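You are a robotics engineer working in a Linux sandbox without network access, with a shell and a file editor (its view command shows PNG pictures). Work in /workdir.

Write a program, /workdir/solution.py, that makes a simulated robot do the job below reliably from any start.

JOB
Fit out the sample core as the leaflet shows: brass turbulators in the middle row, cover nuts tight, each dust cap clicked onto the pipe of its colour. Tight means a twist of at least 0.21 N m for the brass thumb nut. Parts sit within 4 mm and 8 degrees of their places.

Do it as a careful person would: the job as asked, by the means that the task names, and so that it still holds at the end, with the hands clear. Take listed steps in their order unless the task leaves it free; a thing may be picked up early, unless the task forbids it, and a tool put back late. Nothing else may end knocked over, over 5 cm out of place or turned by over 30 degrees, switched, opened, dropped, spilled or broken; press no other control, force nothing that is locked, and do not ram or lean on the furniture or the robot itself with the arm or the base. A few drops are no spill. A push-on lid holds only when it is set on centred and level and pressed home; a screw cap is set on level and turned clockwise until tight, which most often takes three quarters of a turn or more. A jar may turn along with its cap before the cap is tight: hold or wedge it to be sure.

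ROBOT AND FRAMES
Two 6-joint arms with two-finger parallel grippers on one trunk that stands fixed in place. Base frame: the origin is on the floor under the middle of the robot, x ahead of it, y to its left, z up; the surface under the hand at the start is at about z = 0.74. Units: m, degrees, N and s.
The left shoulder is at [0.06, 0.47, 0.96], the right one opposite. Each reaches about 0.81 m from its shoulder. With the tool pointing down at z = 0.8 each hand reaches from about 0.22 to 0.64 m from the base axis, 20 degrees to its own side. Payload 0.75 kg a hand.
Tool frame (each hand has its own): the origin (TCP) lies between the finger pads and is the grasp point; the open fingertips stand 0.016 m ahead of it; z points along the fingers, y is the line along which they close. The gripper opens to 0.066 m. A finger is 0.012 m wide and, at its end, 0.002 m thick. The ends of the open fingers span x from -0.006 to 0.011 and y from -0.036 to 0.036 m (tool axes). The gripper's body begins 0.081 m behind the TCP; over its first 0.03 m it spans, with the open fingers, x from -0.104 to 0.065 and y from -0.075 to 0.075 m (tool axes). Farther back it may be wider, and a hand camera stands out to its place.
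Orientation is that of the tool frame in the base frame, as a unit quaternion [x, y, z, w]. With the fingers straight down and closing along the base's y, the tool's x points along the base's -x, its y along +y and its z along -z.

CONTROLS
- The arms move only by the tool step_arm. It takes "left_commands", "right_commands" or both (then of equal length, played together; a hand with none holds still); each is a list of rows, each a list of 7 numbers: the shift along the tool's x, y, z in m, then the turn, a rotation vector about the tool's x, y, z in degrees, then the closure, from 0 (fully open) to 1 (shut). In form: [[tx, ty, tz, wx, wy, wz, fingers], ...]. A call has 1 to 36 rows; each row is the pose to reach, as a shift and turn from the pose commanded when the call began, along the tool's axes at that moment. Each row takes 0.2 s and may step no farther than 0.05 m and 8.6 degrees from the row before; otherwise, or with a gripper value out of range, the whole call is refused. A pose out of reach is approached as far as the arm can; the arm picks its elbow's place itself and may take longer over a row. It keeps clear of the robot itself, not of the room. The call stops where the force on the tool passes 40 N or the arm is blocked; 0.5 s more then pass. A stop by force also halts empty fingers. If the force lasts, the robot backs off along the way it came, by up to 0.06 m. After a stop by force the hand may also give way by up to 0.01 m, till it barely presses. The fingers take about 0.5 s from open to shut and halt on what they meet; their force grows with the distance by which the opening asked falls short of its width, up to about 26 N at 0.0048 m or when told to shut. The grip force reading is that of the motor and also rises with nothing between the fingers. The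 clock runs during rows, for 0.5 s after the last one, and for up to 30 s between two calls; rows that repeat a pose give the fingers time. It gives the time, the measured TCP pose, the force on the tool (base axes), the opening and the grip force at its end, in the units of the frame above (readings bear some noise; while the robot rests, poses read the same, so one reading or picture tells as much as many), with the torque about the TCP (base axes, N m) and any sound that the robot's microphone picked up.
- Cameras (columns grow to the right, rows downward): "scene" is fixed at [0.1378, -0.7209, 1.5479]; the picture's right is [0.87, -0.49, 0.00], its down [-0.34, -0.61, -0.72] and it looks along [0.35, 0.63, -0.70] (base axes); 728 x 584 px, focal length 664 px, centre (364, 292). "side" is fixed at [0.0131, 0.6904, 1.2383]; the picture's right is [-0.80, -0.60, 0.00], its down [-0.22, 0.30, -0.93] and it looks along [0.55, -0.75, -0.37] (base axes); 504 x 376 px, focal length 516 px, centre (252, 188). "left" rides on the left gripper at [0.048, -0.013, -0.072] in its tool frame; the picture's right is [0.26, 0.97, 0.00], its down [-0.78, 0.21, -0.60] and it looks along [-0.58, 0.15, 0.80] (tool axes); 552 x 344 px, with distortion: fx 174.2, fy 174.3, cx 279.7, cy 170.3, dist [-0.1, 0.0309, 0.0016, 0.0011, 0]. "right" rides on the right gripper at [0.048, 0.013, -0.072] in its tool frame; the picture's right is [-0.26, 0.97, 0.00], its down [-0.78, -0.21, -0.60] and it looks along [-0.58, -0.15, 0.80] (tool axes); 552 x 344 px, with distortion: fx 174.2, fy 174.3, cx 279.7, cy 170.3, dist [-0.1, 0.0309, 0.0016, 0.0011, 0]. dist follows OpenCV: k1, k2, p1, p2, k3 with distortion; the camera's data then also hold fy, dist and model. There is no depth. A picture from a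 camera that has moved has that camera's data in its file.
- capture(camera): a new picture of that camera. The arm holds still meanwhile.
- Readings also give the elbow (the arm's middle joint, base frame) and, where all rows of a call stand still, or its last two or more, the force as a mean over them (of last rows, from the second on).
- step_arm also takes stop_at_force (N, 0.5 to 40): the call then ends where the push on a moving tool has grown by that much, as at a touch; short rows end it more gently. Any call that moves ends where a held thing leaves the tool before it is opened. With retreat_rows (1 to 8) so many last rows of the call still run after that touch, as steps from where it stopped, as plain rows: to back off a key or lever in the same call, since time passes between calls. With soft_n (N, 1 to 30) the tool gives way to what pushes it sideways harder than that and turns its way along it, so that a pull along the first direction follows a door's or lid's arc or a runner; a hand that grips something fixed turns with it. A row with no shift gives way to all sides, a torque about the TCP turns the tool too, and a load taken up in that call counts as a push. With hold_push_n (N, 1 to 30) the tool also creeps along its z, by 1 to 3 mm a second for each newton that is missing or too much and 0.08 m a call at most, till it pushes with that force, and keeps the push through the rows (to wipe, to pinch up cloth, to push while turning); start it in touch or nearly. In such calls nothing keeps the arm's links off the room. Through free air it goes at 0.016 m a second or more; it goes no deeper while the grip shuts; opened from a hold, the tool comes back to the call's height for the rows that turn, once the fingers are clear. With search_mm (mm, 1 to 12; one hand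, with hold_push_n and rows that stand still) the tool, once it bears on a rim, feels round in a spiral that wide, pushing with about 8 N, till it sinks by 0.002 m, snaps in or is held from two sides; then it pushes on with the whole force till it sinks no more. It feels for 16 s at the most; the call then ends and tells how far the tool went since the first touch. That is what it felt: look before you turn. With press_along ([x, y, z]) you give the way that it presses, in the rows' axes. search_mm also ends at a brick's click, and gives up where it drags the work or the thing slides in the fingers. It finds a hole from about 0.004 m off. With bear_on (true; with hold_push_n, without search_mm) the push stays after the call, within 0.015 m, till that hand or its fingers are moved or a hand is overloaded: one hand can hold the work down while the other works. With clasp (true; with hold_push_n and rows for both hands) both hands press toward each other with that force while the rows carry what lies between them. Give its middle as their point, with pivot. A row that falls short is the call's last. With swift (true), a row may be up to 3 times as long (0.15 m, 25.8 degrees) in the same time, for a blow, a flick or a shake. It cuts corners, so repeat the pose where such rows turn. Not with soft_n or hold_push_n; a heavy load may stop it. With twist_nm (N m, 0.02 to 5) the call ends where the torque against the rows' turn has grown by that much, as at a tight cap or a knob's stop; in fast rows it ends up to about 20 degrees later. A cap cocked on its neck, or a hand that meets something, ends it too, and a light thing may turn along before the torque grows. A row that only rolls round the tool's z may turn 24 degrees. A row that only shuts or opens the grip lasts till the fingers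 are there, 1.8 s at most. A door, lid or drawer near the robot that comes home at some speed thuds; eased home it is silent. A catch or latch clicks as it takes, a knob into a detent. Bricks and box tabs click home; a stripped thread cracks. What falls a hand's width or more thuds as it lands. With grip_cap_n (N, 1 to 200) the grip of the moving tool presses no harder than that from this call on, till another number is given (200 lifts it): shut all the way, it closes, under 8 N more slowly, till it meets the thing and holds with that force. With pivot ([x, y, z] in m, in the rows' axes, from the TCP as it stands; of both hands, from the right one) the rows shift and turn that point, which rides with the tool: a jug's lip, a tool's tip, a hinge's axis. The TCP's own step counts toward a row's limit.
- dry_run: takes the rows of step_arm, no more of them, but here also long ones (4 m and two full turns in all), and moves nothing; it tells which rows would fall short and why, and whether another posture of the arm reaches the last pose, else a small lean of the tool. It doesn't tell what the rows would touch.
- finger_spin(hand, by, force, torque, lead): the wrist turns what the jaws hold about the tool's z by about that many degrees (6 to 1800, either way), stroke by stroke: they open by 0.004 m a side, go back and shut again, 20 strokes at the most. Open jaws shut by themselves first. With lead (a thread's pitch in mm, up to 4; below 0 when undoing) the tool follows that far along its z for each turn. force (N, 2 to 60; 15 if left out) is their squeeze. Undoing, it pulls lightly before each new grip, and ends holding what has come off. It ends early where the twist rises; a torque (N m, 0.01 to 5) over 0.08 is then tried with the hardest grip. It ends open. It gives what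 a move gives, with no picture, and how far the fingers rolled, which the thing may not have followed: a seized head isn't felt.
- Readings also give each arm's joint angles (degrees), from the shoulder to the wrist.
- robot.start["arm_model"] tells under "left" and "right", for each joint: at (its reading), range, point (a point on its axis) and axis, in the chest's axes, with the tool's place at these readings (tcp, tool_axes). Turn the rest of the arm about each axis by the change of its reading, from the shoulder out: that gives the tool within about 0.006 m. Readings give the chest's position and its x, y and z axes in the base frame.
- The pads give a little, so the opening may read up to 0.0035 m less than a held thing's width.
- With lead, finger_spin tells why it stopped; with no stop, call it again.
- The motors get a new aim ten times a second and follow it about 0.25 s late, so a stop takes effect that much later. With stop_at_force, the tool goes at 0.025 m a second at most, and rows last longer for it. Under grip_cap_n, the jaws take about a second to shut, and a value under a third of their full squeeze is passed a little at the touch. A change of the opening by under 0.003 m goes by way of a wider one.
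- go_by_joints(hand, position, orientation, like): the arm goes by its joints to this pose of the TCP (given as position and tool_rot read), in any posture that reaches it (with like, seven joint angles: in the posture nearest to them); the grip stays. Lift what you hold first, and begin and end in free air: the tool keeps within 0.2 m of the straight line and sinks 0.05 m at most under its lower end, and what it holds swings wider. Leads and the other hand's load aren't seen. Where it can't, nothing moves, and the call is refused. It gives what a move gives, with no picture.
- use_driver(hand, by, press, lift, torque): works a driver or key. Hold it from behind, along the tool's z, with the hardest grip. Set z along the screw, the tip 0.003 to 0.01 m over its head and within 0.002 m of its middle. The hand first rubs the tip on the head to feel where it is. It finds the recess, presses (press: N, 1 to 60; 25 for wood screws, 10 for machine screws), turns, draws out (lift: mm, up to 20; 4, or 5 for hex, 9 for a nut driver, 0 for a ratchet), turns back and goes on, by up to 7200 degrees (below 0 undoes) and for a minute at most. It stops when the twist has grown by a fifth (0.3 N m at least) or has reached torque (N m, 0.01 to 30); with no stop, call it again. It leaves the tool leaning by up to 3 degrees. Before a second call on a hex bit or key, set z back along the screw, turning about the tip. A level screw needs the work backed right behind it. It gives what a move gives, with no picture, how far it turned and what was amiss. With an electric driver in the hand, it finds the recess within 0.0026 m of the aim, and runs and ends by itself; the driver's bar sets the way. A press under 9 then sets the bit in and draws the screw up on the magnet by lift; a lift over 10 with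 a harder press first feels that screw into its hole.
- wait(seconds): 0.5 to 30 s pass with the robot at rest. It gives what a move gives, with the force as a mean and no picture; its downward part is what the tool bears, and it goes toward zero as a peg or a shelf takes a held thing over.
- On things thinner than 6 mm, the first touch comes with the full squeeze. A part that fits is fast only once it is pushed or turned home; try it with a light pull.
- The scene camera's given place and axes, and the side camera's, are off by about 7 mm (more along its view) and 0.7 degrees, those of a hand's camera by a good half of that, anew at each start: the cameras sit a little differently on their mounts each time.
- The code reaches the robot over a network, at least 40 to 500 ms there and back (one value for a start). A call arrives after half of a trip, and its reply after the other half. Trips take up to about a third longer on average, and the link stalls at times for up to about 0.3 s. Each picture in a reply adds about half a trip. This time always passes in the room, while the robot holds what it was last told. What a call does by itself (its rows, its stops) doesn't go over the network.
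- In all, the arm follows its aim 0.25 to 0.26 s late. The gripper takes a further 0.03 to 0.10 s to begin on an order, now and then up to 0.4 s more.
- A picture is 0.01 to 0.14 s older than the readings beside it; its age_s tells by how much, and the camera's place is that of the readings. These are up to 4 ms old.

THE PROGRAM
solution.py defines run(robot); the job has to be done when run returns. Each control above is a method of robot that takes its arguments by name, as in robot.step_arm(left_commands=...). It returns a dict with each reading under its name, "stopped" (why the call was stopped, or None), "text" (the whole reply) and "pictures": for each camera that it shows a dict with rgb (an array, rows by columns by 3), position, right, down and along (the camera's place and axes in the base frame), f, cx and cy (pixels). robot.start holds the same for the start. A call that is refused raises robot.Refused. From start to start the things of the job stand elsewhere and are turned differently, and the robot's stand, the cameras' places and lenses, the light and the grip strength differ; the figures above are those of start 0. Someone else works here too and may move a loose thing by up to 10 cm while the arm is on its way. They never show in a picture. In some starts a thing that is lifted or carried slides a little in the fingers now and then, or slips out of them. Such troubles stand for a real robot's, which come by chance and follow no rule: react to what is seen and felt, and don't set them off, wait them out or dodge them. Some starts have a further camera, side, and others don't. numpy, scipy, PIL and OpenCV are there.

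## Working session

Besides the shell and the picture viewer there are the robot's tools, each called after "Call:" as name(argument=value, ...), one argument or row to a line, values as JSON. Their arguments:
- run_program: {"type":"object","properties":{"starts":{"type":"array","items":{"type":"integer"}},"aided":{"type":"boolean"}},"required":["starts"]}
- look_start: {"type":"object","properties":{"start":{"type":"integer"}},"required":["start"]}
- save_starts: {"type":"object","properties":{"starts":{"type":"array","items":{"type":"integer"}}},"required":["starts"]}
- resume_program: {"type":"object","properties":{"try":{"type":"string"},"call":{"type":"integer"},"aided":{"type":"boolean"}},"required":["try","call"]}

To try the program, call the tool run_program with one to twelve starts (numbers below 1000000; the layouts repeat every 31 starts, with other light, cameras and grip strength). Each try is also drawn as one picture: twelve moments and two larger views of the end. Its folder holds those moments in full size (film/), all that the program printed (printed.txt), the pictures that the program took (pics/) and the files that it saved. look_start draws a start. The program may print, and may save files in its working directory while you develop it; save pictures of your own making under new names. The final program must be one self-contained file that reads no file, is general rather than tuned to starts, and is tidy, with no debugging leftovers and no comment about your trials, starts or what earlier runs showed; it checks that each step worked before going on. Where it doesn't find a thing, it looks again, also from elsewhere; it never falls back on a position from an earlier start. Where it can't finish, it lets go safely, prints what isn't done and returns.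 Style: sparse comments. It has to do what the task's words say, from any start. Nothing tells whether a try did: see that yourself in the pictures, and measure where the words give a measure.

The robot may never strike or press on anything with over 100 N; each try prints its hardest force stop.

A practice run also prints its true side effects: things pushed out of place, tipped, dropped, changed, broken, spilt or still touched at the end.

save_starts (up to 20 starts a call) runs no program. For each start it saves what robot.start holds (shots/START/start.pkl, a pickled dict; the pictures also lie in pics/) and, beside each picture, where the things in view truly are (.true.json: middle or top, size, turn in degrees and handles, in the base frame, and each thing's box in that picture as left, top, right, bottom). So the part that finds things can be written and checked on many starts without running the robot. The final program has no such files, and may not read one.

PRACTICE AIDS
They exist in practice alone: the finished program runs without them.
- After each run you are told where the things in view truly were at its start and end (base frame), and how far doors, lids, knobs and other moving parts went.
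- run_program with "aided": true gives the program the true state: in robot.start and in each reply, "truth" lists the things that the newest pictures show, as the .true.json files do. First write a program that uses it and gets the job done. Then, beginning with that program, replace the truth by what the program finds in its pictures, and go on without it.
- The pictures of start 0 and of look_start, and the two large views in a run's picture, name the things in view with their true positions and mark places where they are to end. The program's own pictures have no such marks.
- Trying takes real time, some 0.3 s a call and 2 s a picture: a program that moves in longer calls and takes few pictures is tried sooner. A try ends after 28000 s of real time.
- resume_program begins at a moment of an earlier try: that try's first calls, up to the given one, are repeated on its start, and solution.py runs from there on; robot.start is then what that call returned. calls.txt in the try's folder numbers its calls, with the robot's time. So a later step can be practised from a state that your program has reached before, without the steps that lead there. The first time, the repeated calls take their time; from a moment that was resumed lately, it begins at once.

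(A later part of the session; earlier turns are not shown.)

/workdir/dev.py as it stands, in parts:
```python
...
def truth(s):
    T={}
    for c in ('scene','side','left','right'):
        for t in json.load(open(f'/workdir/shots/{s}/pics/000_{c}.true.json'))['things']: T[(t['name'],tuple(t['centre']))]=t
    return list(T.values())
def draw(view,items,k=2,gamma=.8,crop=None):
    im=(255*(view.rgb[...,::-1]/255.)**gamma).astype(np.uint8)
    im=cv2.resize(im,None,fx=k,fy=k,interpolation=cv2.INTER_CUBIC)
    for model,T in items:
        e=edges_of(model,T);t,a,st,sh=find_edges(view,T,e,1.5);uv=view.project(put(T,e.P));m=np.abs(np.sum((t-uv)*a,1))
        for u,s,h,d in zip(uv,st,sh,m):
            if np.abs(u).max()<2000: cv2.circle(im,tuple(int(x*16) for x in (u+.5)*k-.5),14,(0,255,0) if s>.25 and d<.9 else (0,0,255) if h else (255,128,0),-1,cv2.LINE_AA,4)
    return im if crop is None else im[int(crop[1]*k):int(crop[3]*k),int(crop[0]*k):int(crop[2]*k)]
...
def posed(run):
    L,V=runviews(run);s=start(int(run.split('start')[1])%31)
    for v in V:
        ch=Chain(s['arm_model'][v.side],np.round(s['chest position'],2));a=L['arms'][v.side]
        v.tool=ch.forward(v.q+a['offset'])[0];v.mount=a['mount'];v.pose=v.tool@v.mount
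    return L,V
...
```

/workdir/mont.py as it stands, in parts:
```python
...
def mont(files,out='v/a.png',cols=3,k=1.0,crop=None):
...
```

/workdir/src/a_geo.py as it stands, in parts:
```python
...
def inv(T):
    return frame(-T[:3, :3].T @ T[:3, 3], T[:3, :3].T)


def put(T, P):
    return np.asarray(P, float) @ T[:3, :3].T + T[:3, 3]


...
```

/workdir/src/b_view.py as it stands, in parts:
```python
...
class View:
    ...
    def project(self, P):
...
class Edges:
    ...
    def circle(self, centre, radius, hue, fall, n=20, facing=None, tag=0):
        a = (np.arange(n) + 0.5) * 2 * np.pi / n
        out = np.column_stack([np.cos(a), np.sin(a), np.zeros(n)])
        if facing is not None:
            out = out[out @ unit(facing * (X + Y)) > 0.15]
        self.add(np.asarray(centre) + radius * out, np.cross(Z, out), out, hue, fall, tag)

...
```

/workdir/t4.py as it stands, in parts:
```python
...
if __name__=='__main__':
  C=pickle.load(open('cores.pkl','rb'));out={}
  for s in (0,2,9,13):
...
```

```bash
cd /workdir && cat src/c_parts.py src/d_arm.py src/e_bench.py
```

```text
# ---------------------------------------------------------------- the parts' shapes

TABLE = 0.74
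SHEET = TABLE + 0.072
HALF_SHEET = (0.062, 0.100)
BACK_ROW = [np.array([0.032, 0.038 * k, 0]) for k in (-1.5, -0.5, 0.5, 1.5)]
MIDDLE_ROW = [np.array([0.0, 0.038 * k, 0]) for k in (-1, 0, 1)]
FRONT_ROW = [hole * (-1, 1, 1) for hole in BACK_ROW]
TUBES = BACK_ROW + MIDDLE_ROW + FRONT_ROW
TUBE_RADIUS = 10.4 * MM


def core_model(eye):
    e = Edges()
    for n, hole in enumerate(TUBES):
        e.circle(hole, TUBE_RADIUS, LIGHT, -0.6, 20, tag=n)
    e.slab(eye, HALF_SHEET, -3 * MM, 0, WARM, 0.2, tag=-1)
    return e


def finger_points(opening, side, points):
    """Points on a finger, given in mm as (x, outward from the pad, z), in the tool's frame."""
    return (np.array(points) * MM + opening / 2 * Y) * (1, side, 1)


def fingers_model(opening):
    def model(eye):
        e = Edges()
        for side in (-1, 1):
            for ends, out, step in (([(4.1, 0.15, 15.5), (-0.2, 0.05, 15.3)], Z - side * Y, 0.8 * MM),
                                    ([(-2.6, 0.3, 12.6), (-21.9, 5.7, -40.2)], -X - side * Y, 4 * MM),
                                    ([(8.55, 3.55, 12.3), (13.1, 12.9, -9.8)], X + side * Y + Z, 2 * MM)):
                e.line(*finger_points(opening, side, ends), out, LIGHT, -0.5, step)
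        return e
    return model


FINGER_HULLS = [[(-2, 0, 15.5), (6, 0, 15.5), (8, 3, 15), (-2, 3, 15), (15.5, 17.5, -20), (17, 3, -20),
                 (-26, 6, -50), (-27, 8, -58), (17, 3, -50)],
                [(15.5, 18, -22), (16, 4, -22), (18, 26, -33), (18, 5, -31), (22.5, 32, -43), (23, 6, -42),
                 (24, 33, -53), (20, 8, -68), (20, 33, -68), (-25, 8, -68), (-25, 33, -68)]]


def filled(points):
    """The points, and more along every line between two of them."""
    t = np.linspace(0, 1, 6)[:, None, None, None]
    return (points[:, None] * t + points[None] * (1 - t)).reshape(-1, 3)


# ---------------------------------------------------------------- arms

WRIST = 0.2
STRETCH = 0.595
OPEN = 0.066


class Chain:
    """An arm's kinematics."""

    def __init__(self, model, chest):
        self.used = [i for i, axis in enumerate(model["axis"]) if norm(axis) > 0.5]
        self.at = np.radians(model["at"])[self.used]
        self.limits = np.radians(model["range"])[self.used]
        self.axes = unit(np.array(model["axis"])[self.used])
        self.points = np.array(model["point"])[self.used] + chest
        self.tcp = frame(chest + model["tcp"], squared_up(np.transpose(model["tool_axes"])))
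        self.shoulder = self.points[1]

    def forward(self, q):
        T, axes, points = np.eye(4), [], []
        for axis, point, turn in zip(self.axes, self.points, q - self.at):
            axes.append(T[:3, :3] @ axis)
            points.append(put(T, point))
            R = rot(axis * turn)
            T = T @ frame(point - R @ point, R)
        return T @ self.tcp, np.array(axes), np.array(points)

    def inverse(self, T, q):
        for _ in range(60):
            now, axes, points = self.forward(q)
            miss = np.r_[T[:3, 3] - now[:3, 3], rotvec(T[:3, :3] @ now[:3, :3].T)]
            if np.abs(miss).max() < 1e-6:
                return q
            J = np.vstack([np.cross(axes, now[:3, 3] - points).T, axes.T])
            step = np.linalg.solve(J.T @ J + 1e-7 * np.eye(6), J.T @ miss)
            q = q + step * min(1.0, 0.25 / np.abs(step).max())
        raise Trouble("a pose is out of reach")

    def posture(self, T):
        """The joint angles for a pose, with the elbow up and the forearm rolled least."""
        to, home = (put(P, -WRIST * Z) - self.shoulder for P in (T, self.tcp))
        if norm(to) > STRETCH + 0.004:
            raise Trouble("a pose is out of reach")
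        q = self.at.copy()
        q[0] += wrap(np.arctan2(to[1], to[0]) - np.arctan2(home[1], home[0])) * self.axes[0, 2]
        for _ in range(12):
            now, axes, points = self.forward(q)
            wrist = put(now, -WRIST * Z)
            step = np.linalg.solve(np.cross(axes[:3], wrist - points[:3]).T, self.shoulder + to - wrist)
            q[:3] += step * min(1.0, 0.3 / max(np.abs(step).max(), 1e-9))
        q[3:] = 0, 0.7, 0
        q = wrap(self.inverse(T, q))
        return wrap(q * (1, 1, 1, 1, -1, 1) + np.array([0, 0, 0, np.pi, 0, np.pi])) if abs(q[3]) > 105 * DEG else q


def between(A, B, t):
    """A pose on the way from A to B; the wrist goes straight, so it stays within reach."""
    R = A[:3, :3] @ rot(t * rotvec(A[:3, :3].T @ B[:3, :3]))
    return frame((1 - t) * put(A, -WRIST * Z) + t * put(B, -WRIST * Z) + WRIST * R[:, 2], R)


def apart(A, B, shift, turn):
    """How many steps of this shift and turn lie between two poses."""
    d = untwist(inv(A) @ B)
    return max(norm(d[:3]) / shift, norm(d[3:]) / turn)


class Arm:
    """One arm, moved in true poses: the joints' offsets, their sag and their friction are made up for."""

    DEAD = np.array([0.012, 0.02, 0.025, 0.05, 0.05, 0.08]) * DEG
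    BAND = np.array([0.14, 0.85, 0.27, 0.12, 0.10, 0.12]) * DEG

    def __init__(self, robot, side):
        self.robot, self.side = robot, side
        self.sign = 1 if side == "left" else -1
        self.chain = Chain(robot.start["arm_model"][side], np.round(robot.start["chest position"], 2))
        self.offset, self.way = np.zeros(6), np.zeros(6)
        self.sag = np.array([0, -1.3, -0.35, 0, -0.4, 0]) * DEG
        self.closure = 0.0
        self.note(robot.wait(seconds=1.0))
        view = View(robot.capture(camera=side)["pictures"][side])
        self.mount = self.mount_read = inv(self.chain.forward(self.q)[0]) @ view.read
        self.swing_to(self.q)

    def note(self, reply):
        self.reply = reply
        read = frame(reply[self.side + "_position"], Rotation.from_quat(reply[self.side + "_tool_rot"]).as_matrix())
        self.q = self.chain.inverse(read, np.radians(reply[self.side + "_joint angles"])[self.chain.used])
        self.opening = reply[self.side + "_opening"]
        self.force = np.array(reply[self.side + "_force"])

    @property
    def tool(self):
        return self.chain.forward(self.q + self.offset)[0]

    def bearing(self, p):
        d = p - self.chain.shoulder
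        return np.arctan2(d[1], d[0])

    def stretch(self, T):
        return norm(put(T, -WRIST * Z) - self.chain.shoulder)

    def look(self):
        view = View(self.robot.capture(camera=self.side)["pictures"][self.side])
        view.q = self.q = self.chain.inverse(view.read @ inv(self.mount_read), self.q)
        view.pose = self.tool @ self.mount
        for side in (-1, 1):
            for hull in FINGER_HULLS:
                view.hide(put(inv(self.mount), filled(finger_points(self.opening, side, hull))))
        return view

    def joints(self, poses):
        path = [self.q]
        for T in poses:
            q = self.chain.inverse(T, path[-1] + self.offset) - self.offset
            if np.any(np.abs(q - self.chain.limits.mean(1)) > np.ptp(self.chain.limits, axis=1) / 2 - 2 * DEG):
                raise Trouble("a joint would pass its limit")
            path.append(q)
        return path[1:]

    def swing_to(self, aim):
        """Goes by the joints; this also makes the motors' aim known again."""
        T, like = self.chain.forward(aim)[0], np.zeros(7)
        like[self.chain.used] = np.degrees(aim)
        self.note(self.robot.go_by_joints(hand=self.side, position=T[:3, 3].tolist(), like=like.tolist(),
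                                          orientation=Rotation.from_matrix(T[:3, :3]).as_quat().tolist()))
        self.aim, self.adrift = aim, False

    def send(self, aims, closure=None, **options):
        """Plays the motors' aims, with more rows wherever a step is too long."""
        self.closure = self.closure if closure is None else float(np.clip(closure, 0, 1))
        steps, last = [], self.aim
        for aim in aims:
            n = 1 + int(apart(self.chain.forward(last)[0], self.chain.forward(aim)[0], 0.044, 7.8 * DEG))
            steps += [last + (aim - last) * (k + 1) / n for k in range(n)]
            last = aim
        for first in range(0, len(steps), 36):
            part, back = steps[first:first + 36], inv(self.chain.forward(self.aim)[0])
            rows = [(untwist(back @ self.chain.forward(q)[0]) / sigmas(1, DEG)).tolist() + [self.closure] for q in part]
            self.note(self.robot.step_arm(**{self.side + "_commands": rows}, **options))
            self.aim = part[-1]
            if self.reply["stopped"]:
                self.aim, self.adrift = self.q + self.sag, True
                break
        return self.reply

    def follow(self, path, closure=None, hold=2, learn=0.0, exact=False, **options):
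        """Goes through the joint angles; each motor is aimed ahead by what its friction swallows."""
        at, aim, aims, told = self.q, self.aim, [], np.zeros(6, bool)
        for q in path:
            moves = np.abs(q - at) > self.DEAD
            self.way = np.where(moves, np.sign(q - at), self.way)
            aim = np.where(moves, q + self.sag + self.way * self.BAND, aim)
            at, told = np.where(moves, q, at), told | moves
            aims.append(aim)
        if exact:
            self.swing_to(aim)
        else:
            self.send(aims + [aim] * hold, closure, **options)
        if not self.reply["stopped"]:
            self.sag = self.sag + learn * told * np.clip(at - self.q, -0.6 * DEG, 0.6 * DEG)
        return self.reply

    def go(self, *goals, pace=0.035, **options):
        """Goes straight by way of the goals."""
        poses, last = [], self.tool
        for goal in goals:
            n = 1 + int(apart(last, goal, pace, min(7.5 * DEG, pace / 0.2)))
            poses += [between(last, goal, (k + 1) / n) for k in range(n)]
            last = goal
        return self.follow(self.joints(poses), **options)

    def miss(self, goal, point=np.zeros(3)):
        return put(goal, point) - put(self.tool, point)

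    def nudge(self, point, shift, slack=2 * MM, rows=1, **options):
        """Shifts a point of the tool a little by the three great joints; the shoulder turns back only if it must."""
        T, axes, points = self.chain.forward(self.q + self.offset)
        J = np.cross(axes[:3], put(T, point) - points[:3]).T
        dq = np.linalg.solve(J, shift)
        if dq[1] * self.way[1] < 0:
            level = np.insert(np.linalg.solve(J[:2, ::2], shift[:2]), 1, 0)
            dq = level if abs(J[2] @ level - shift[2]) < slack else dq
        return self.follow([self.q + np.r_[dq, 0, 0, 0] * (k + 1) / rows for k in range(rows)], **options)

    def grip(self, opening, rows=2, **options):
        return self.send([self.aim] * rows, 1 - opening / OPEN, **options)


class Survey:
    """Finds the core's place, the joints' offsets and the cameras' mounts from sightings of core and fingers."""

    def __init__(self, arms):
        self.arms = arms
        self.core = None
        self.sightings = []
        self.mounts = {arm: np.zeros(6) for arm in arms}

    def add(self, arm, q, fit):
        """A sighting of the core, or of the fingers where q is None."""
        weight = np.linalg.inv(0.3 * fit.cov + np.diag(sigmas(0.25 * MM, 0.1 * DEG) ** 2))
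        self.sightings.append((arm, q, fit.T, weight))
        for _ in range(3 if len(self.sightings) < 30 else 1):
            self.improve()

    def improve(self):
        sigma = np.r_[1, 1, 1.5 * MM, 1, np.tile(np.r_[np.array([1.5, 1, 1, 3, 3, 4]) * DEG,
                                                         2.5 * MM, 2.5 * MM, 4.5 * MM, [0.4 * DEG] * 3], 2)]
        state = np.concatenate([[0, 0, 0 if self.core is None else self.core[2, 3] - SHEET, 0]]
                               + [np.r_[arm.offset, self.mounts[arm]] for arm in self.arms])
        H, g = np.diag(sigma ** -2.0), -state / sigma ** 2
        for arm, q, seen, weight in self.sightings:
            J, at = np.zeros((6, len(state))), 4 + 12 * self.arms.index(arm)
            T = inv(arm.mount)
            if q is not None:
                tool, axes, points = arm.chain.forward(q + arm.offset)
                T = T @ inv(tool) @ self.core
                back = self.core[:3, :3].T
                J[:3, :3], J[5, 3] = back, 1
                J[:, at:at + 6] = -np.vstack([back @ np.cross(axes, self.core[:3, 3] - points).T, back @ axes.T])
            back = T[:3, :3].T
            J[:3, at + 6:at + 9] = J[3:, at + 9:at + 12] = -back
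            J[:3, at + 9:at + 12] = -back @ np.cross(np.eye(3), T[:3, 3]).T
            miss = untwist(inv(seen) @ T)
            trust = 1 / (1 + miss @ weight @ miss / 50) if len(self.sightings) > 14 else 1
            H += trust * J.T @ weight @ J
            g -= trust * J.T @ weight @ miss
        step = np.linalg.solve(H, g)
        if self.core is not None:
            self.core = flat(self.core[:3, 3] + step[:3], yaw_of(self.core) + step[3])
        for arm, d in zip(self.arms, step[4:].reshape(-1, 12)):
            arm.offset = arm.offset + d[:6]
            self.mounts[arm] = self.mounts[arm] + d[6:]
            arm.mount = arm.mount_read @ twist(self.mounts[arm])


# ---------------------------------------------------------------- finding things

def viewpoint(point, distance, azimuth, lean, roll=0.0):
    """The tool's pose that shows a point in the clear part of the hand camera's picture."""
    R = leaning(azimuth, lean) @ rot(Z * roll)
    return frame(point - R @ (np.array([0.048, 0, -0.072]) + distance * unit(np.array([-0.17, 0, 1]))), R)


class Bench:
    """Both arms, and what their cameras have found."""

    def __init__(self, robot):
        self.robot = robot
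        self.left, self.right = self.arms = [Arm(robot, "left"), Arm(robot, "right")]
        self.survey = Survey(self.arms)

    @property
    def core(self):
        return self.survey.core

    def park(self, arm):
        azimuth = -arm.sign * 12 * DEG
        home = frame(arm.chain.shoulder + 0.33 * heading(azimuth) + 0.03 * Z, leaning(azimuth, 10 * DEG))
        here = arm.tool
        arm.go(shifted(here, max(0.0, SHEET + 0.12 - here[2, 3]) * Z), home, pace=0.045, hold=0)

    def regard(self, arm, point, distance, swing=0.0, lean=30 * DEG, roll=0.0):
        """Takes a picture of a point, leaning farther where the arm is too short."""
        while True:
            goal = viewpoint(point, distance, arm.bearing(point) + swing, lean, roll)
            if arm.stretch(goal) < STRETCH - 0.01:
                break
            lean, distance = min(lean + 2 * DEG, 50 * DEG), distance + 4 * MM
        arm.go(goal, pace=0.045, hold=3)
        return arm.look()

    def sight_fingers(self, arm, view):
        view.hidden, hidden = np.zeros_like(view.hidden), view.hidden
        model, T = fingers_model(arm.opening), inv(arm.mount_read)
        doubt = np.r_[3 * MM, 3 * MM, 4 * MM, [0.4 * DEG] * 3]
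        fit = refine(view, model, search(view, model, T, np.diag(doubt), 1.2 * MM), 3 * doubt, prior=T)
        view.hidden = hidden
        if fit.share > 0.8:
            self.survey.add(arm, None, fit)
        return fit.share > 0.8

    def sight_core(self, arm, view, places=None, swing=0.0):
        fits = []
        for place in places or [self.core]:
            T = inv(view.pose) @ place
            if swing:
                T = search(view, core_model, T, spread(T, sigmas(swing / 8, DEG), swing), 3 * MM)
            fits.append(refine(view, core_model, T, sigmas(0.02, 10 * DEG), (4, 2.5, 1.5) if swing else (2.5, 1.5)))
        fit = max(fits, key=lambda f: f.count)
        if fit.count < 110 or fit.share < 0.6:
            return False
        if self.core is None:
            place = view.pose @ fit.T
            self.survey.core = flat([*place[:2, 3], SHEET], yaw_of(place))
        self.survey.add(arm, view.q, fit)
        view.pose = arm.chain.forward(view.q + arm.offset)[0] @ arm.mount
        return True

    def calibrate(self, arm):
        ahead = np.array([0.56, 0.0, SHEET])
        for distance, shift, swing in ((0.28, 0, 0), (0.34, 0.12, 15), (0.34, -0.12, -15), (0.42, 0, 0)):
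            centre = ahead + shift * Y if self.core is None else self.core[:3, 3]
            view = self.regard(arm, centre, distance, swing * DEG, 33 * DEG)
            self.sight_fingers(arm, view)
            places = scan(view, core_model, centre, (0.16, 0.2), np.arange(-24, 25, 4) * DEG, keep=3)
            if self.sight_core(arm, view, places, 3 * DEG):
                break
        else:
            raise Trouble("the core is not in sight")
        seen = 0
        for n, (distance, swing, lean, roll) in enumerate((
                (0.2, 0, 38, 0), (0.21, 32, 28, 0), (0.24, 30, 42, -28), (0.33, 0, 45, 30), (0.26, -10, 15, -25),
                (0.21, -32, 28, 0), (0.22, -30, 44, 25), (0.18, 0, 30, 0))):
            view = self.regard(arm, self.core[:3, 3], distance, swing * DEG, lean * DEG, roll * DEG)
            if n % 3 == 0:
                self.sight_fingers(arm, view)
            seen += self.sight_core(arm, view, swing=(2 if n < 4 else 0.7) * DEG)
        if seen < 5:
            raise Trouble("the %s arm could not be calibrated" % arm.side)
```

```bash
cd /workdir && cat harness.py mk.sh dev.py mont.py x6.py
```

```text
# ---- development harness
import pickle as _pk, time as _tm, traceback as _tb
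np.set_printoptions(precision=2, suppress=True, linewidth=220)
_F = open('log.txt', 'w'); _LOG = []; _MV = []; _N = [0]
def PR(*a): print('[%d]' % _N[0], *a, file=_F, flush=True)
class _Rb:
    def __init__(s, r): s.r = r; s.start = r.start; s.Refused = r.Refused; s.truth = r.start.get('truth')
    def __getattr__(s, k):
        f = getattr(s.r, k)
        def call(**kw):
            r = f(**kw); _N[0] += 1
            if r.get('truth'): s.truth = r['truth']
            if k != 'capture':
                ex = [l for l in r['text'].split('\n') if l and not l.startswith(('time_s', 'left_', 'right_', 'chest', 'left joints', 'right joints', 'truth'))]
                if ex or r['stopped']: PR('   >>', k, r['stopped'], str(ex)[:500])
            return r
        return call
_look = Arm.look
def _l(s, *a, **k):
    v = _look(s, *a, **k)
    _LOG.append(dict(n=_N[0], side=s.side, rgb=v.rgb, read=v.read, pose=v.pose, q=v.q, tool=s.tool, mount=s.mount, opening=s.opening, f=v.f, c=v.c, dist=v.dist, truth=getattr(s.robot, 'truth', None)))
    return v
Arm.look = _l
def _rec(s, q0, what, o=''):
    r = s.reply
    _MV.append(dict(n=_N[0], side=s.side, q0=q0, q=s.q, aim=s.aim, way=s.way.copy(), sag=s.sag.copy(), F=s.force, M=r[s.side + '_moment'], rows=what, op=s.opening, t=r['time_s']))
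    PR('  mv', s.side[0], what, s.tool[:3, 3] * 1e3, 'q', np.round(s.q / DEG), 'lag', (s.aim - s.q) / DEG, 'F', s.force, 'M', r[s.side + '_moment'], 'op %.1f %.1f' % (s.opening * 1e3, r[s.side + '_gripper_force']), 't', r['time_s'], o or '')
_send, _swing = Arm.send, Arm.swing_to
def _s(s, aims, closure=None, **o):
    q0 = s.q; r = _send(s, aims, closure, **o); _rec(s, q0, len(aims), o); return r
def _sw(s, aim):
    q0 = s.q; r = _swing(s, aim); _rec(s, q0, 0); return r
Arm.send, Arm.swing_to = _s, _sw
_BENCH = []
_binit = Bench.__init__
def _bi(s, *a): _binit(s, *a); _BENCH.append(s)
Bench.__init__ = _bi
def _wrap(body):
    def run(robot):
        try: body(_Rb(robot))
        except Exception: PR(_tb.format_exc()); print(_tb.format_exc()[-600:])
        b = _BENCH[-1]
        for e in _LOG: e.pop('rgb')
        _pk.dump(dict(pics=_LOG, moves=_MV, core=b.core, arms={a.side: dict(offset=a.offset, mount=a.mount, sag=a.sag) for a in b.arms}), open('log.pkl', 'wb'))
    return run
#!/bin/bash
cd /workdir; cat src/[a-y]_*.py harness.py "$@" > solution.py; python -c "import ast;ast.parse(open('solution.py').read())"
import pickle,json,glob,os,sys,time
import numpy as np,cv2
from mont import mont
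np.set_printoptions(precision=2,suppress=True,linewidth=220)
for _f in sorted(glob.glob('/workdir/src/[a-y]_*.py')): exec(compile(open(_f).read(),_f,'exec'))
def start(s): return pickle.load(open(f'/workdir/shots/{s}/start.pkl','rb'))
def truth(s):
    T={}
    for c in ('scene','side','left','right'):
        for t in json.load(open(f'/workdir/shots/{s}/pics/000_{c}.true.json'))['things']: T[(t['name'],tuple(t['centre']))]=t
    return list(T.values())
def draw(view,items,k=2,gamma=.8,crop=None):
    im=(255*(view.rgb[...,::-1]/255.)**gamma).astype(np.uint8)
    im=cv2.resize(im,None,fx=k,fy=k,interpolation=cv2.INTER_CUBIC)
    for model,T in items:
        e=edges_of(model,T);t,a,st,sh=find_edges(view,T,e,1.5);uv=view.project(put(T,e.P));m=np.abs(np.sum((t-uv)*a,1))
        for u,s,h,d in zip(uv,st,sh,m):
            if np.abs(u).max()<2000: cv2.circle(im,tuple(int(x*16) for x in (u+.5)*k-.5),14,(0,255,0) if s>.25 and d<.9 else (0,0,255) if h else (255,128,0),-1,cv2.LINE_AA,4)
    return im if crop is None else im[int(crop[1]*k):int(crop[3]*k),int(crop[0]*k):int(crop[2]*k)]
def runviews(run):
    L=pickle.load(open(f'/workdir/runs/{run}/log.pkl','rb'))
    fs=[f for f in sorted(glob.glob(f'/workdir/runs/{run}/pics/*.png'),key=lambda f:int(os.path.basename(f).split('_')[0])) if not os.path.basename(f).startswith('000') and f.endswith(('left.png','right.png'))]
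    V=[]
    for f,p in zip(fs,L['pics']):
        r=p['read'];v=View(dict(rgb=cv2.imread(f)[...,::-1],position=r[:3,3],right=r[:3,0],down=r[:3,1],along=r[:3,2],f=p['f'][0],fy=p['f'][1],cx=p['c'][0]+.5,cy=p['c'][1]+.5,dist=p['dist']))
        v.pose=p['pose'];v.file=f
        for k in('n','side','q','tool','mount','opening','truth'): setattr(v,k,p[k])
        for side in(-1,1):
            for hull in FINGER_HULLS: v.hide(put(inv(v.mount),filled(finger_points(v.opening,side,hull))))
        V.append(v)
    return L,V
def zoom(v,p,half=40,k=6,gamma=.8,items=()):
    u=v.project(put(inv(v.pose),p));h=np.broadcast_to(half,2);x=int(np.clip(u[0]-h[0],0,v.size[0]-2*h[0]));y=int(np.clip(u[1]-h[1],0,v.size[1]-2*h[1]))
    return draw(v,items,k,gamma,(x,y,x+2*h[0],y+2*h[1]))
def posed(run):
    L,V=runviews(run);s=start(int(run.split('start')[1])%31)
    for v in V:
        ch=Chain(s['arm_model'][v.side],np.round(s['chest position'],2));a=L['arms'][v.side]
        v.tool=ch.forward(v.q+a['offset'])[0];v.mount=a['mount'];v.pose=v.tool@v.mount
    return L,V
def measure(make,th,sig,items,reaches=(4,3,2,1.5,1.5),slack=(.3*MM,.06*DEG)):
    """items: (view, place of the model in the room); th shared"""
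    th=np.array(th,float);th0=th.copy();n=len(th);T0=[inv(v.pose)@P for v,P in items];Ts=list(T0);sig=np.maximum(np.broadcast_to(sig,n),1e-8)
    for reach in reaches:
        H=np.diag(sig**-2.);g=-(th-th0)/sig**2;loc=[];al=[]
        for (v,_),T,P0 in zip(items,Ts,T0):
            eye=inv(T)[:3,3];e=make(th)(eye).done();t,a,st,sh=find_edges(v,T,e,reach)
            f=lambda P,T:np.sum((v.project(put(T,P))-t)*a,1)
            r=f(e.P,T);Jt=[]
            for d in np.eye(n)*1e-7:
                P=make(th+d)(eye).done().P;Jt.append((f(P,T)-r)/1e-7 if len(P)==len(r) else r*0)
            Jt=np.column_stack(Jt);Jp=np.column_stack([(f(e.P,twist(d)@T)-r)/1e-6 for d in np.eye(6)*1e-6])
            w=st/(1+(r/(.4*reach))**2)**2/.4**2;W=sigmas(*slack)**-2
            A=Jp.T@(Jp*w[:,None])+np.diag(W);B=Jp.T@(Jt*w[:,None]);gp=-Jp.T@(w*r)-W*untwist(T@inv(P0));Ai=np.linalg.inv(A)
            H=H+Jt.T@(Jt*w[:,None])-B.T@Ai@B;g=g-Jt.T@(w*r)-B.T@Ai@gp;loc.append((Ai,B,gp));al+=list(np.abs(r[st>.25]))
        d=np.linalg.solve(H,g);th=th+d;Ts=[twist(Ai@(gp-B@d))@T for T,(Ai,B,gp) in zip(Ts,loc)]
    return th,Ts,(round(np.median(al),2),len(al)),np.sqrt(np.diag(np.linalg.inv(H)))
def plan(v,T,half,step=.25*MM,gamma=.8):
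    li,seen,g=v.plan_view(inv(v.pose)@T,half,step)
    return np.ascontiguousarray((255*np.clip(li,0,1)**(gamma/2.2)).astype(np.uint8)[::-1,::-1,::-1])
import sys,cv2,numpy as np
def mont(files,out='v/a.png',cols=3,k=1.0,crop=None):
    ims=[]
    for f in files:
        im=cv2.imread(f) if isinstance(f,str) else f
        if crop: im=im[crop[1]:crop[3],crop[0]:crop[2]]
        im=cv2.resize(im,None,fx=k,fy=k,interpolation=cv2.INTER_CUBIC if k>1 else cv2.INTER_AREA)
        if isinstance(f,str): cv2.putText(im,f.split('/')[-1][:-4],(4,16),0,.55,(0,255,255),1)
        ims.append(im)
    H=max(i.shape[0] for i in ims);W=max(i.shape[1] for i in ims)
    ims=[cv2.copyMakeBorder(i,0,H-i.shape[0]+2,0,W-i.shape[1]+2,cv2.BORDER_CONSTANT) for i in ims]
    while len(ims)%cols: ims.append(np.zeros_like(ims[0]))
    cv2.imwrite(out,np.vstack([np.hstack(ims[i:i+cols]) for i in range(0,len(ims),cols)]))
if __name__=='__main__':
    import argparse
    a=argparse.ArgumentParser();a.add_argument('f',nargs='+');a.add_argument('-o',default='v/a.png');a.add_argument('-c',type=int,default=3);a.add_argument('-k',type=float,default=1);a.add_argument('-r',type=int,nargs=4)
    a=a.parse_args();mont(a.f,a.o,a.c,a.k,a.r)
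BAND=np.array([.13,.85,.25,.08,.08,.08])*DEG
def creep(a,dqs,kick=True,hold=1):
    at=np.zeros(6);aim=a.aim;aims=[]
    for d in dqs:
        mv=np.abs(d-at)>a.DEAD;way=np.where(mv,np.sign(d-at),a.way)
        aim=aim+mv*(d-at)+(way-a.way)*BAND;a.way=way;at=np.where(mv,d,at);aims.append(aim)
    if kick: aims=aims[:-1]+[aims[-1]+np.array([0,0,0,0,0,1.1*DEG]),aims[-1]]
    a.send(aims+[aim]*hold)
def nudge(a,point,shift,slack=2*MM):
    T,axes,points=a.chain.forward(a.q+a.offset);J=np.cross(axes[:3],put(T,point)-points[:3]).T;dq=np.linalg.solve(J,shift)
    if dq[1]*a.way[1]<0:
        level=np.insert(np.linalg.solve(J[:2,::2],shift[:2]),1,0);dq=level if abs(J[2]@level-shift[2])<slack else dq
    return np.r_[dq,0,0,0]
def body(robot):
    B=Bench(robot);L,R=B.arms;rng=np.random.default_rng(3)
    B.park(R);a=L
    for trial in range(21):
        var=trial%3
        if var==0: r=rng.uniform(.62,.745);az=-a.sign*rng.uniform(30,50)*DEG;sw=rng.uniform(-8,8)*DEG
        p=a.chain.shoulder+r*heading(az);p[2]=.93;th=15*DEG
        G=frame(p,leaning(az+sw,th))
        while a.stretch(G)>(.57 if th<45*DEG else .59): th+=DEG;G=frame(p,leaning(az+sw,th))
        poi=G[:3,:3].T@(-.075*Z);Rz=rot(-Z*az);err=lambda G:Rz@a.miss(G,poi)*1e3
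        H=[];a.go(shifted(G,.05*Z-.08*heading(az)+rng.normal(size=3)*.015),hold=0)
        a.go(shifted(G,.03*Z),shifted(G,.015*Z),pace=.02,hold=2);H.append(err(shifted(G,.015*Z)))
        for h in(.011,.008,.006,.0045,.003,-.003):
            Gh=shifted(G,h*Z);e=a.miss(Gh,poi);g=np.array([.75,.75,.8])
            if var==0: creep(a,[nudge(a,poi,e*g,4*MM)])
            elif var==1: creep(a,[a.chain.inverse(shifted(a.tool,e*g),a.q)-a.q])
            else:
                A=a.chain.forward(a.aim)[0];a.send([a.chain.inverse(shifted(A,e*g),a.aim)]*2)
            H.append(err(Gh))
        a.note(robot.wait(seconds=1.5));H.append(err(Gh))
        for h in(-.02,-.045):
            Gh=shifted(G,h*Z);e=a.miss(Gh,poi)
            if var<2: creep(a,[a.chain.inverse(shifted(a.tool,e*k/4),a.q)-a.q for k in(1,2,3,4)])
            else: A=a.chain.forward(a.aim)[0];a.send([a.chain.inverse(shifted(A,e*k/4),a.aim) for k in(1,2,3,4,4)])
            H.append(err(Gh))
        PR('R',var,'%3.0f %3.0f'%(a.q[2]/DEG,a.q[4]/DEG),'|'.join(' '.join('%4.1f'%x for x in w) for w in H),untwist(inv(a.tool)@Gh)[3:]/DEG)
run=_wrap(body)
```

```bash
cd /workdir && cat m2.py m3.py && ls runs runs/006_start4/pics
```

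```text
from dev import *
L,V=posed('006_start21');C=L['core'];tr=V[0].truth
tb=[t for t in tr if 'turb' in t['name']];P=np.array([t['centre'] for t in tb]);print([(t['name'][0],t['centre'][:2],t['yaw']) for t in tb])
g=[t for t in tr if 'gasket' in t['name']][0];c=[t for t in tr if 'cover' in t['name']][0];print(g,c)
yaw=np.radians(np.mean([t['yaw'] for t in tb])+90)
ims=[plan(V[11],flat([*P.mean(0)[:2],C[2,3]],yaw),(.125,.1),.4*MM),plan(V[12],flat([*P.mean(0)[:2],C[2,3]],yaw),(.125,.1),.4*MM),
 plan(V[27],flat([*g['centre'][:2],.7588],np.radians(g['yaw'])),(.125,.1),.4*MM),plan(V[30],flat([*c['centre'][:2],.7658],np.radians(c['yaw'])),(.125,.1),.4*MM)]
mont(ims,cols=4,k=.85)
from dev import *
def moved(m,x,y,z,a):
    T=flat([x,y,z],a)
    def model(eye):
        e=m(put(inv(T),eye))
        for p in e.parts: p[:,:3]=put(T,p[:,:3]);p[:,3:6]=p[:,3:6]@T[:3,:3].T;p[:,6:9]=p[:,6:9]@T[:3,:3].T
        return e
    return model
out=[]
for run in('006_start21','006_start4','006_start9'):
    L,V=posed(run);C=L['core'];tr=V[0].truth
    def near(p,d=.3): return [v for v in V if norm(put(inv(v.pose),p))<d and v.sees(v.project(put(inv(v.pose),p)))]
    tb=[t for t in tr if 'turb' in t['name']];P=np.array([t['centre'] for t in tb]);yaw=np.radians(np.mean([t['yaw'] for t in tb])+90)
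    R0=flat([*P.mean(0)[:2],C[2,3]],yaw)@frame([.069/11,-.04/11,0])
    def make(t):
        def m(eye):
            e=Edges();px,py,r,hx,hy,th=t[4:]
            for i in(-1.5,-.5,.5,1.5):
                for j in(-1,0,1): e.circle([i*px,j*py,0],r,LIGHT,-.4,16)
            for out,al,d,w in((X,Y,hx,.066),(-X,Y,hx,.066),(Y,X,hy,.086),(-Y,X,hy,.086)):
                if eye@out<.07 if out[1] else eye@out<.09: e.line(d*out-w*al,d*out+w*al,out,WARM,.25)
            return e
        return moved(m,*t[:4])
    it=[(v,R0) for v in V[11:16]]
    th,Ts,med,sd=measure(make,np.array([0,0,0,0,46,40,10.4,90,70,3])*MM,np.array([5,5,2,20,1,1,1,3,3,1])*MM,it,(6,5,4,3,2,1.5,1.5));print(run,'rack',th*1e3,med,sd*1e3)
    if run.endswith('21'): out+=[draw(v,[(make(th),T)],1.5,crop=(100,0,450,200)) for (v,_),T in zip(it,Ts)][:4]
    for t in tr:
        if 'gasket' in t['name']:
            G=flat([*t['centre'][:2],C[2,3]-.054],np.radians(t['yaw']));it=[(v,G) for v in near(G[:3,3])]
            def make(t):
                def m(eye):
                    e=Edges();hx,hy,wx,wy,d,r=t[4:]
                    for out,al,dd,w in((X,Y,hx,.06),(-X,Y,hx,.06),(Y,X,hy,.098),(-Y,X,hy,.098)): e.line(dd*out-w*al-.001*Z,dd*out+w*al-.001*Z,out,GREEN,.25)
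                    for out,al,dd,w in((X,Y,wx,.046),(-X,Y,wx,.046),(Y,X,wy,.07),(-Y,X,wy,.07)): e.line(dd*out-w*al-.001*Z,dd*out+w*al-.001*Z,-out,GREEN,.25)
                    for s in(-1,1): e.circle([s*d,0,-.001],r,GREEN,-.25,14)
                    return e
                return moved(m,*t[:4])
            th,Ts,med,sd=measure(make,np.array([0,0,0,0,100,62,74,50,85,5])*MM,np.array([5,5,2,20,2,2,3,3,1,1])*MM,it,(6,5,4,3,2,1.5,1.5));print(run,'gasket',th*1e3,med,sd*1e3,len(it))
            if run.endswith('21'): out+=[draw(v,[(make(th),T)],1.5,crop=(100,0,450,200)) for (v,_),T in zip(it,Ts)][-3:]
        if 'cover' in t['name']:
            G=flat([*t['centre'][:2],C[2,3]-.047],np.radians(t['yaw']));it=[(v,G) for v in near(G[:3,3])]
            if len(it)<3: continue
            def make(t):
                def m(eye):
                    e=Edges();hx,hy,h,d,r,rn,ri,hn=t[4:]
                    for out,al,dd,w,d0 in((X,Y,hx,.058,.1),(-X,Y,hx,.058,.1),(Y,X,hy,.098,.06),(-Y,X,hy,.098,.06)):
                        z=-h*Z*(eye@out>d0);e.line(dd*out-w*al+z,dd*out+w*al+z,out,WARM,.2)
                    for s in(-1,1): e.circle([s*d,0,0],r,LIGHT,-.5,14)
                    e.circle([0,0,hn],ri,LIGHT,-.4,30);e.circle([0,0,hn],rn,LIGHT,.25,30,eye);e.circle([0,0,0],rn,LIGHT,-.2,30,eye)
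                    return e
                return moved(m,*t[:4])
            th,Ts,med,sd=measure(make,np.array([0,0,0,0,100,60,25,85,5,21,18,25])*MM,np.array([5,5,3,20,2,2,3,1,1,3,3,3])*MM,it,(6,5,4,3,2,1.5,1.5));print(run,'cover',th*1e3,med,sd*1e3,len(it))
            if run.endswith('21'): out+=[draw(v,[(make(th),T)],1.5,crop=(100,0,450,200)) for (v,_),T in zip(it,Ts)][-3:]
mont(out,cols=3)
runs:
003_start0
004_start0
004_start2
004_start9
005_start0
005_start13
005_start2
005_start9
006_start21
006_start4
006_start9
007_start0
007_start2
007_start9
008_start0
009_start0
010_start0
010_start9
011_start0
011_start9
012_start0
013_start0
014_start0
015_start0
016_start0

runs/006_start4/pics:
000_left.json
000_left.png
000_right.json
000_right.png
000_scene.json
000_scene.png
000_side.json
000_side.png
004_left.json
004_left.png
006_left.json
006_left.png
009_left.json
009_left.png
011_left.json
011_left.png
014_left.json
014_left.png
016_left.json
016_left.png
019_left.json
019_left.png
021_left.json
021_left.png
024_left.json
024_left.png
086_left.json
086_left.png
089_left.json
089_left.png
091_left.json
091_left.png
093_left.json
093_left.png
096_left.json
096_left.png
098_left.json
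098_left.png
100_left.json
100_left.png
104_right.json
104_right.png
107_right.json
107_right.png
109_right.json
109_right.png
111_right.json
111_right.png
114_right.json
114_right.png
116_right.json
116_right.png
118_right.json
118_right.png
121_right.json
121_right.png
123_right.json
123_right.png
151_right.json
151_right.png
153_right.json
153_right.png
157_right.json
157_right.png
159_right.json
159_right.png
161_right.json
161_right.png
164_right.json
164_right.png
167_right.json
167_right.png
169_right.json
169_right.png
172_right.json
172_right.png
174_right.json
174_right.png
178_right.json
178_right.png
180_right.json
180_right.png
183_right.json
183_right.png
185_right.json
185_right.png
```

View /workdir/start0/pics/000_scene.png

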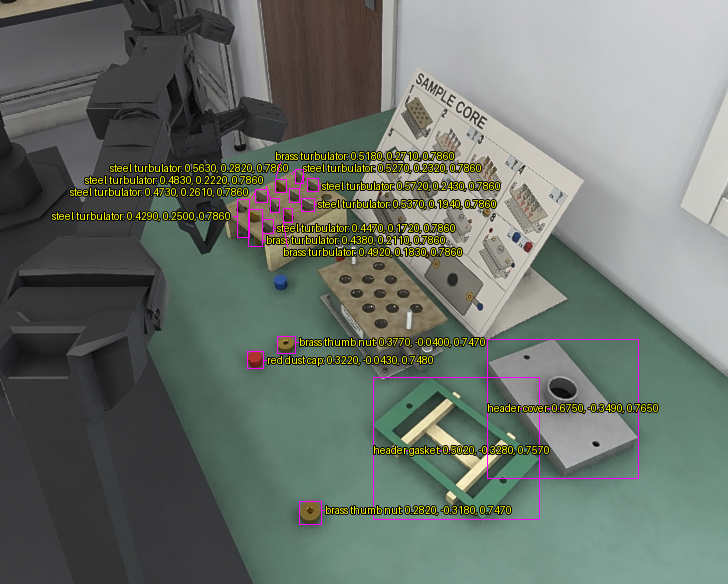

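```bash
cd /workdir && python mont.py runs/006_start4/pics/{011,014,016,086,089,091,093,096,098}_left.png -c 3 && cat m1.py && python -c "
from dev import *
for s in (0,4):
  for t in truth(s): print(s,t)
" | cut -c1-260 | head -20
```

```text
from dev import *
for run in('006_start21','006_start4','006_start9'):
    L,V=posed(run);C=L['core']
    for v in V:
        f=refine(v,core_model,inv(v.pose)@C,sigmas(.6*MM,.1*DEG),(2.5,1.5))
        if f.count>80: v.pose=C@inv(f.T)
    for sg,hue in((1,RED),(-1,BLUE)):
        def make(t):
            def m(eye):
                e=Edges();x,y,zt,r,zb0,zb1,rb=t
                e.circle([x,sg*y,zt],r,LIGHT,.3,28);e.flanks(eye,np.array([x,sg*y,zb0]),zb1-zb0,rb,hue,.5,1.01*MM)
                e.circle([x,sg*y,zb0],rb,hue,.5,28,eye-[x,sg*y,0]);e.circle([x,sg*y,zb1],rb,hue,-.5,28,eye-[x,sg*y,0]);return e
            return m
        it=[(v,C) for v in V if norm(put(inv(v.pose)@C,[0,sg*.135,0]))<.22 and v.sees(v.project(put(inv(v.pose)@C,[0,sg*.135,-.01])))]
        th,Ts,med,sd=measure(make,np.array([0,135,2,8,-29,-21,8.5])*MM,3*MM,it);print(run,'pipe',sg,th*1e3,med,sd*1e3,len(it))
    for t in V[0].truth:
        if 'nut' in t['name'] or 'cap' in t['name']:
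            p=np.array(t['centre']);p[2]=TABLE;nut='nut' in t['name']
            def make(t):
                def m(eye):
                    e=Edges();x,y,z0,z1,r,rh=t
                    e.drum(eye,[x,y,z0],z1-z0,r,YELLOW if nut else RED,.4)
                    if nut: e.circle([x,y,z1],rh,LIGHT,-.4,16)
                    return e
                return m
            it=[(v,flat(p)) for v in V if norm(put(inv(v.pose),p))<.24 and v.sees(v.project(put(inv(v.pose),p)))]
            if len(it)<3: continue
            th,Ts,med,sd=measure(make,np.array([0,0,0,15 if nut else 17,14 if nut else 11.5,4.5])*MM,3*MM,it);print(run,t['name'],th*1e3,med,sd*1e3,len(it))
0 {'name': 'steel turbulator', 'centre': [0.429, 0.25, 0.786], 'size': [0.028, 0.018, 0.08], 'yaw': -86.0, 'tilt': 0, 'foot_top_z': [0.746, 0.826], 'box': [445, 91, 492, 105]}
0 {'name': 'steel turbulator', 'centre': [0.447, 0.172, 0.786], 'size': [0.028, 0.018, 0.08], 'yaw': -77.0, 'tilt': 0, 'foot_top_z': [0.746, 0.826], 'box': [410, 110, 442, 128]}
0 {'name': 'steel turbulator', 'centre': [0.473, 0.261, 0.786], 'size': [0.028, 0.018, 0.08], 'yaw': -68.0, 'tilt': 0, 'foot_top_z': [0.746, 0.826], 'box': [466, 114, 489, 127]}
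0 {'name': 'steel turbulator', 'centre': [0.483, 0.222, 0.786], 'size': [0.028, 0.018, 0.08], 'yaw': -86.0, 'tilt': 0, 'foot_top_z': [0.746, 0.826], 'box': [431, 117, 465, 135]}
0 {'name': 'steel turbulator', 'centre': [0.527, 0.232, 0.786], 'size': [0.028, 0.018, 0.08], 'yaw': -77.0, 'tilt': 0, 'foot_top_z': [0.746, 0.826], 'box': [434, 134, 465, 146]}
0 {'name': 'steel turbulator', 'centre': [0.537, 0.194, 0.786], 'size': [0.028, 0.018, 0.08], 'yaw': -68.0, 'tilt': 0, 'foot_top_z': [0.746, 0.826]}
0 {'name': 'steel turbulator', 'centre': [0.563, 0.282, 0.786], 'size': [0.028, 0.018, 0.08], 'yaw': -86.0, 'tilt': 0, 'foot_top_z': [0.746, 0.826]}
0 {'name': 'steel turbulator', 'centre': [0.572, 0.243, 0.786], 'size': [0.028, 0.018, 0.08], 'yaw': -77.0, 'tilt': 0, 'foot_top_z': [0.746, 0.826]}
0 {'name': 'brass turbulator', 'centre': [0.438, 0.211, 0.786], 'size': [0.028, 0.018, 0.08], 'yaw': -68.0, 'tilt': 0, 'foot_top_z': [0.746, 0.826], 'box': [427, 100, 465, 119]}
0 {'name': 'brass turbulator', 'centre': [0.492, 0.183, 0.786], 'size': [0.028, 0.018, 0.08], 'yaw': -86.0, 'tilt': 0, 'foot_top_z': [0.746, 0.826], 'box': [427, 133, 444, 141]}
0 {'name': 'brass turbulator', 'centre': [0.518, 0.271, 0.786], 'size': [0.028, 0.018, 0.08], 'yaw': -77.0, 'tilt': 0, 'foot_top_z': [0.746, 0.826], 'box': [452, 124, 488, 143]}
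0 {'name': 'header gasket', 'centre': [0.502, -0.328, 0.757], 'size': [0.2, 0.124, 0.002], 'yaw': -75.0, 'tilt': 0, 'foot_top_z': [0.756, 0.758], 'box': [222, 156, 273, 211]}
0 {'name': 'header cover', 'centre': [0.675, -0.349, 0.765], 'size': [0.2, 0.12, 0.05], 'yaw': -96.0, 'tilt': 0, 'foot_top_z': [0.74, 0.79], 'box': [221, 202, 285, 237]}
0 {'name': 'brass thumb nut', 'centre': [0.377, -0.04, 0.747], 'size': [0.028, 0.028, 0.015], 'yaw': -120.0, 'tilt': 0, 'foot_top_z': [0.74, 0.755], 'box': [312, 107, 326, 120]}
0 {'name': 'brass thumb nut', 'centre': [0.282, -0.318, 0.747], 'size': [0.028, 0.028, 0.015], 'yaw': -72.0, 'tilt': 0, 'foot_top_z': [0.74, 0.755], 'box': [188, 112, 202, 125]}
0 {'name': 'red dust cap', 'centre': [0.322, -0.043, 0.748], 'size': [0.023, 0.023, 0.017], 'yaw': -20.0, 'tilt': 0, 'foot_top_z': [0.74, 0.757], 'box': [306, 84, 317, 97]}
4 {'name': 'steel turbulator', 'centre': [0.46, 0.24, 0.786], 'size': [0.028, 0.018, 0.08], 'yaw': -81.0, 'tilt': 0, 'foot_top_z': [0.746, 0.826], 'box': [470, 82, 543, 103]}
4 {'name': 'steel turbulator', 'centre': [0.485, 0.163, 0.786], 'size': [0.028, 0.018, 0.08], 'yaw': -72.0, 'tilt': 0, 'foot_top_z': [0.746, 0.826], 'box': [425, 108, 465, 131]}
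4 {'name': 'steel turbulator', 'centre': [0.504, 0.254, 0.786], 'size': [0.028, 0.018, 0.08], 'yaw': -63.0, 'tilt': 0, 'foot_top_z': [0.746, 0.826], 'box': [496, 113, 534, 129]}
4 {'name': 'steel turbulator', 'centre': [0.516, 0.215, 0.786], 'size': [0.028, 0.018, 0.08], 'yaw': -81.0, 'tilt': 0, 'foot_top_z': [0.746, 0.826], 'box': [450, 117, 494, 138]}
```

View /workdir/v/a.png

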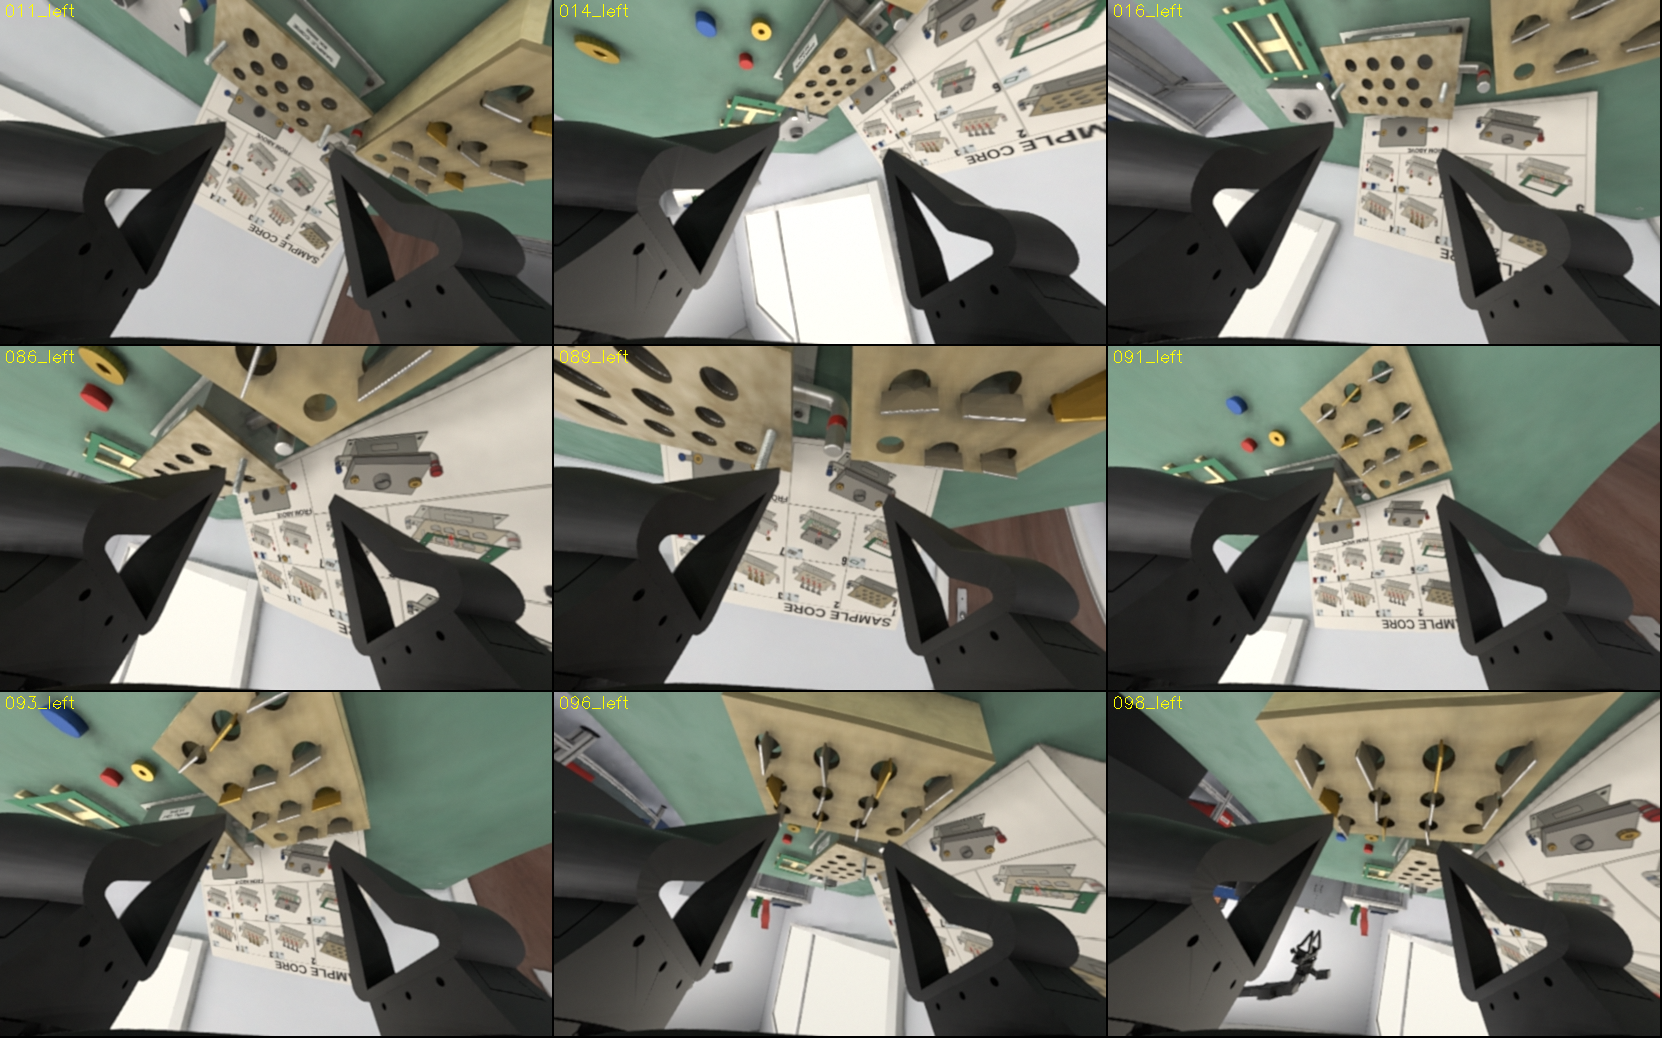

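```bash
cd /workdir && cat > m4.py <<'EOF'
from dev import *
C=pickle.load(open('cores.pkl','rb'));print(type(C), list(C.items())[:2] if isinstance(C,dict) else C[:2])
ims=[]
for run in('006_start21','006_start4','006_start9'):
    L,V=posed(run);C=L['core']
    for i in (0,3):
        v=V[i];im=draw(v,[],1.5)
        # grid on table plane behind the core
        for x in (.062,.08,.10,.12,.14):
            P=put(C,[[x,y,-.072] for y in np.linspace(-.3,.3,61)]);uv=v.project(put(inv(v.pose),P))
            for u in uv: cv2.circle(im,tuple(int(a*1.5) for a in u),1,(0,0,255) if x==.1 else (255,0,0),-1)
        ims.append(im)
mont(ims,cols=2)
EOF
python m4.py
```

```text
<class 'dict'> [(0, (np.float64(0.54), np.float64(-0.06599999999999998), np.float64(-1.0))), (1, (np.float64(0.59), np.float64(0.03400000000000003), np.float64(1.0)))]
```

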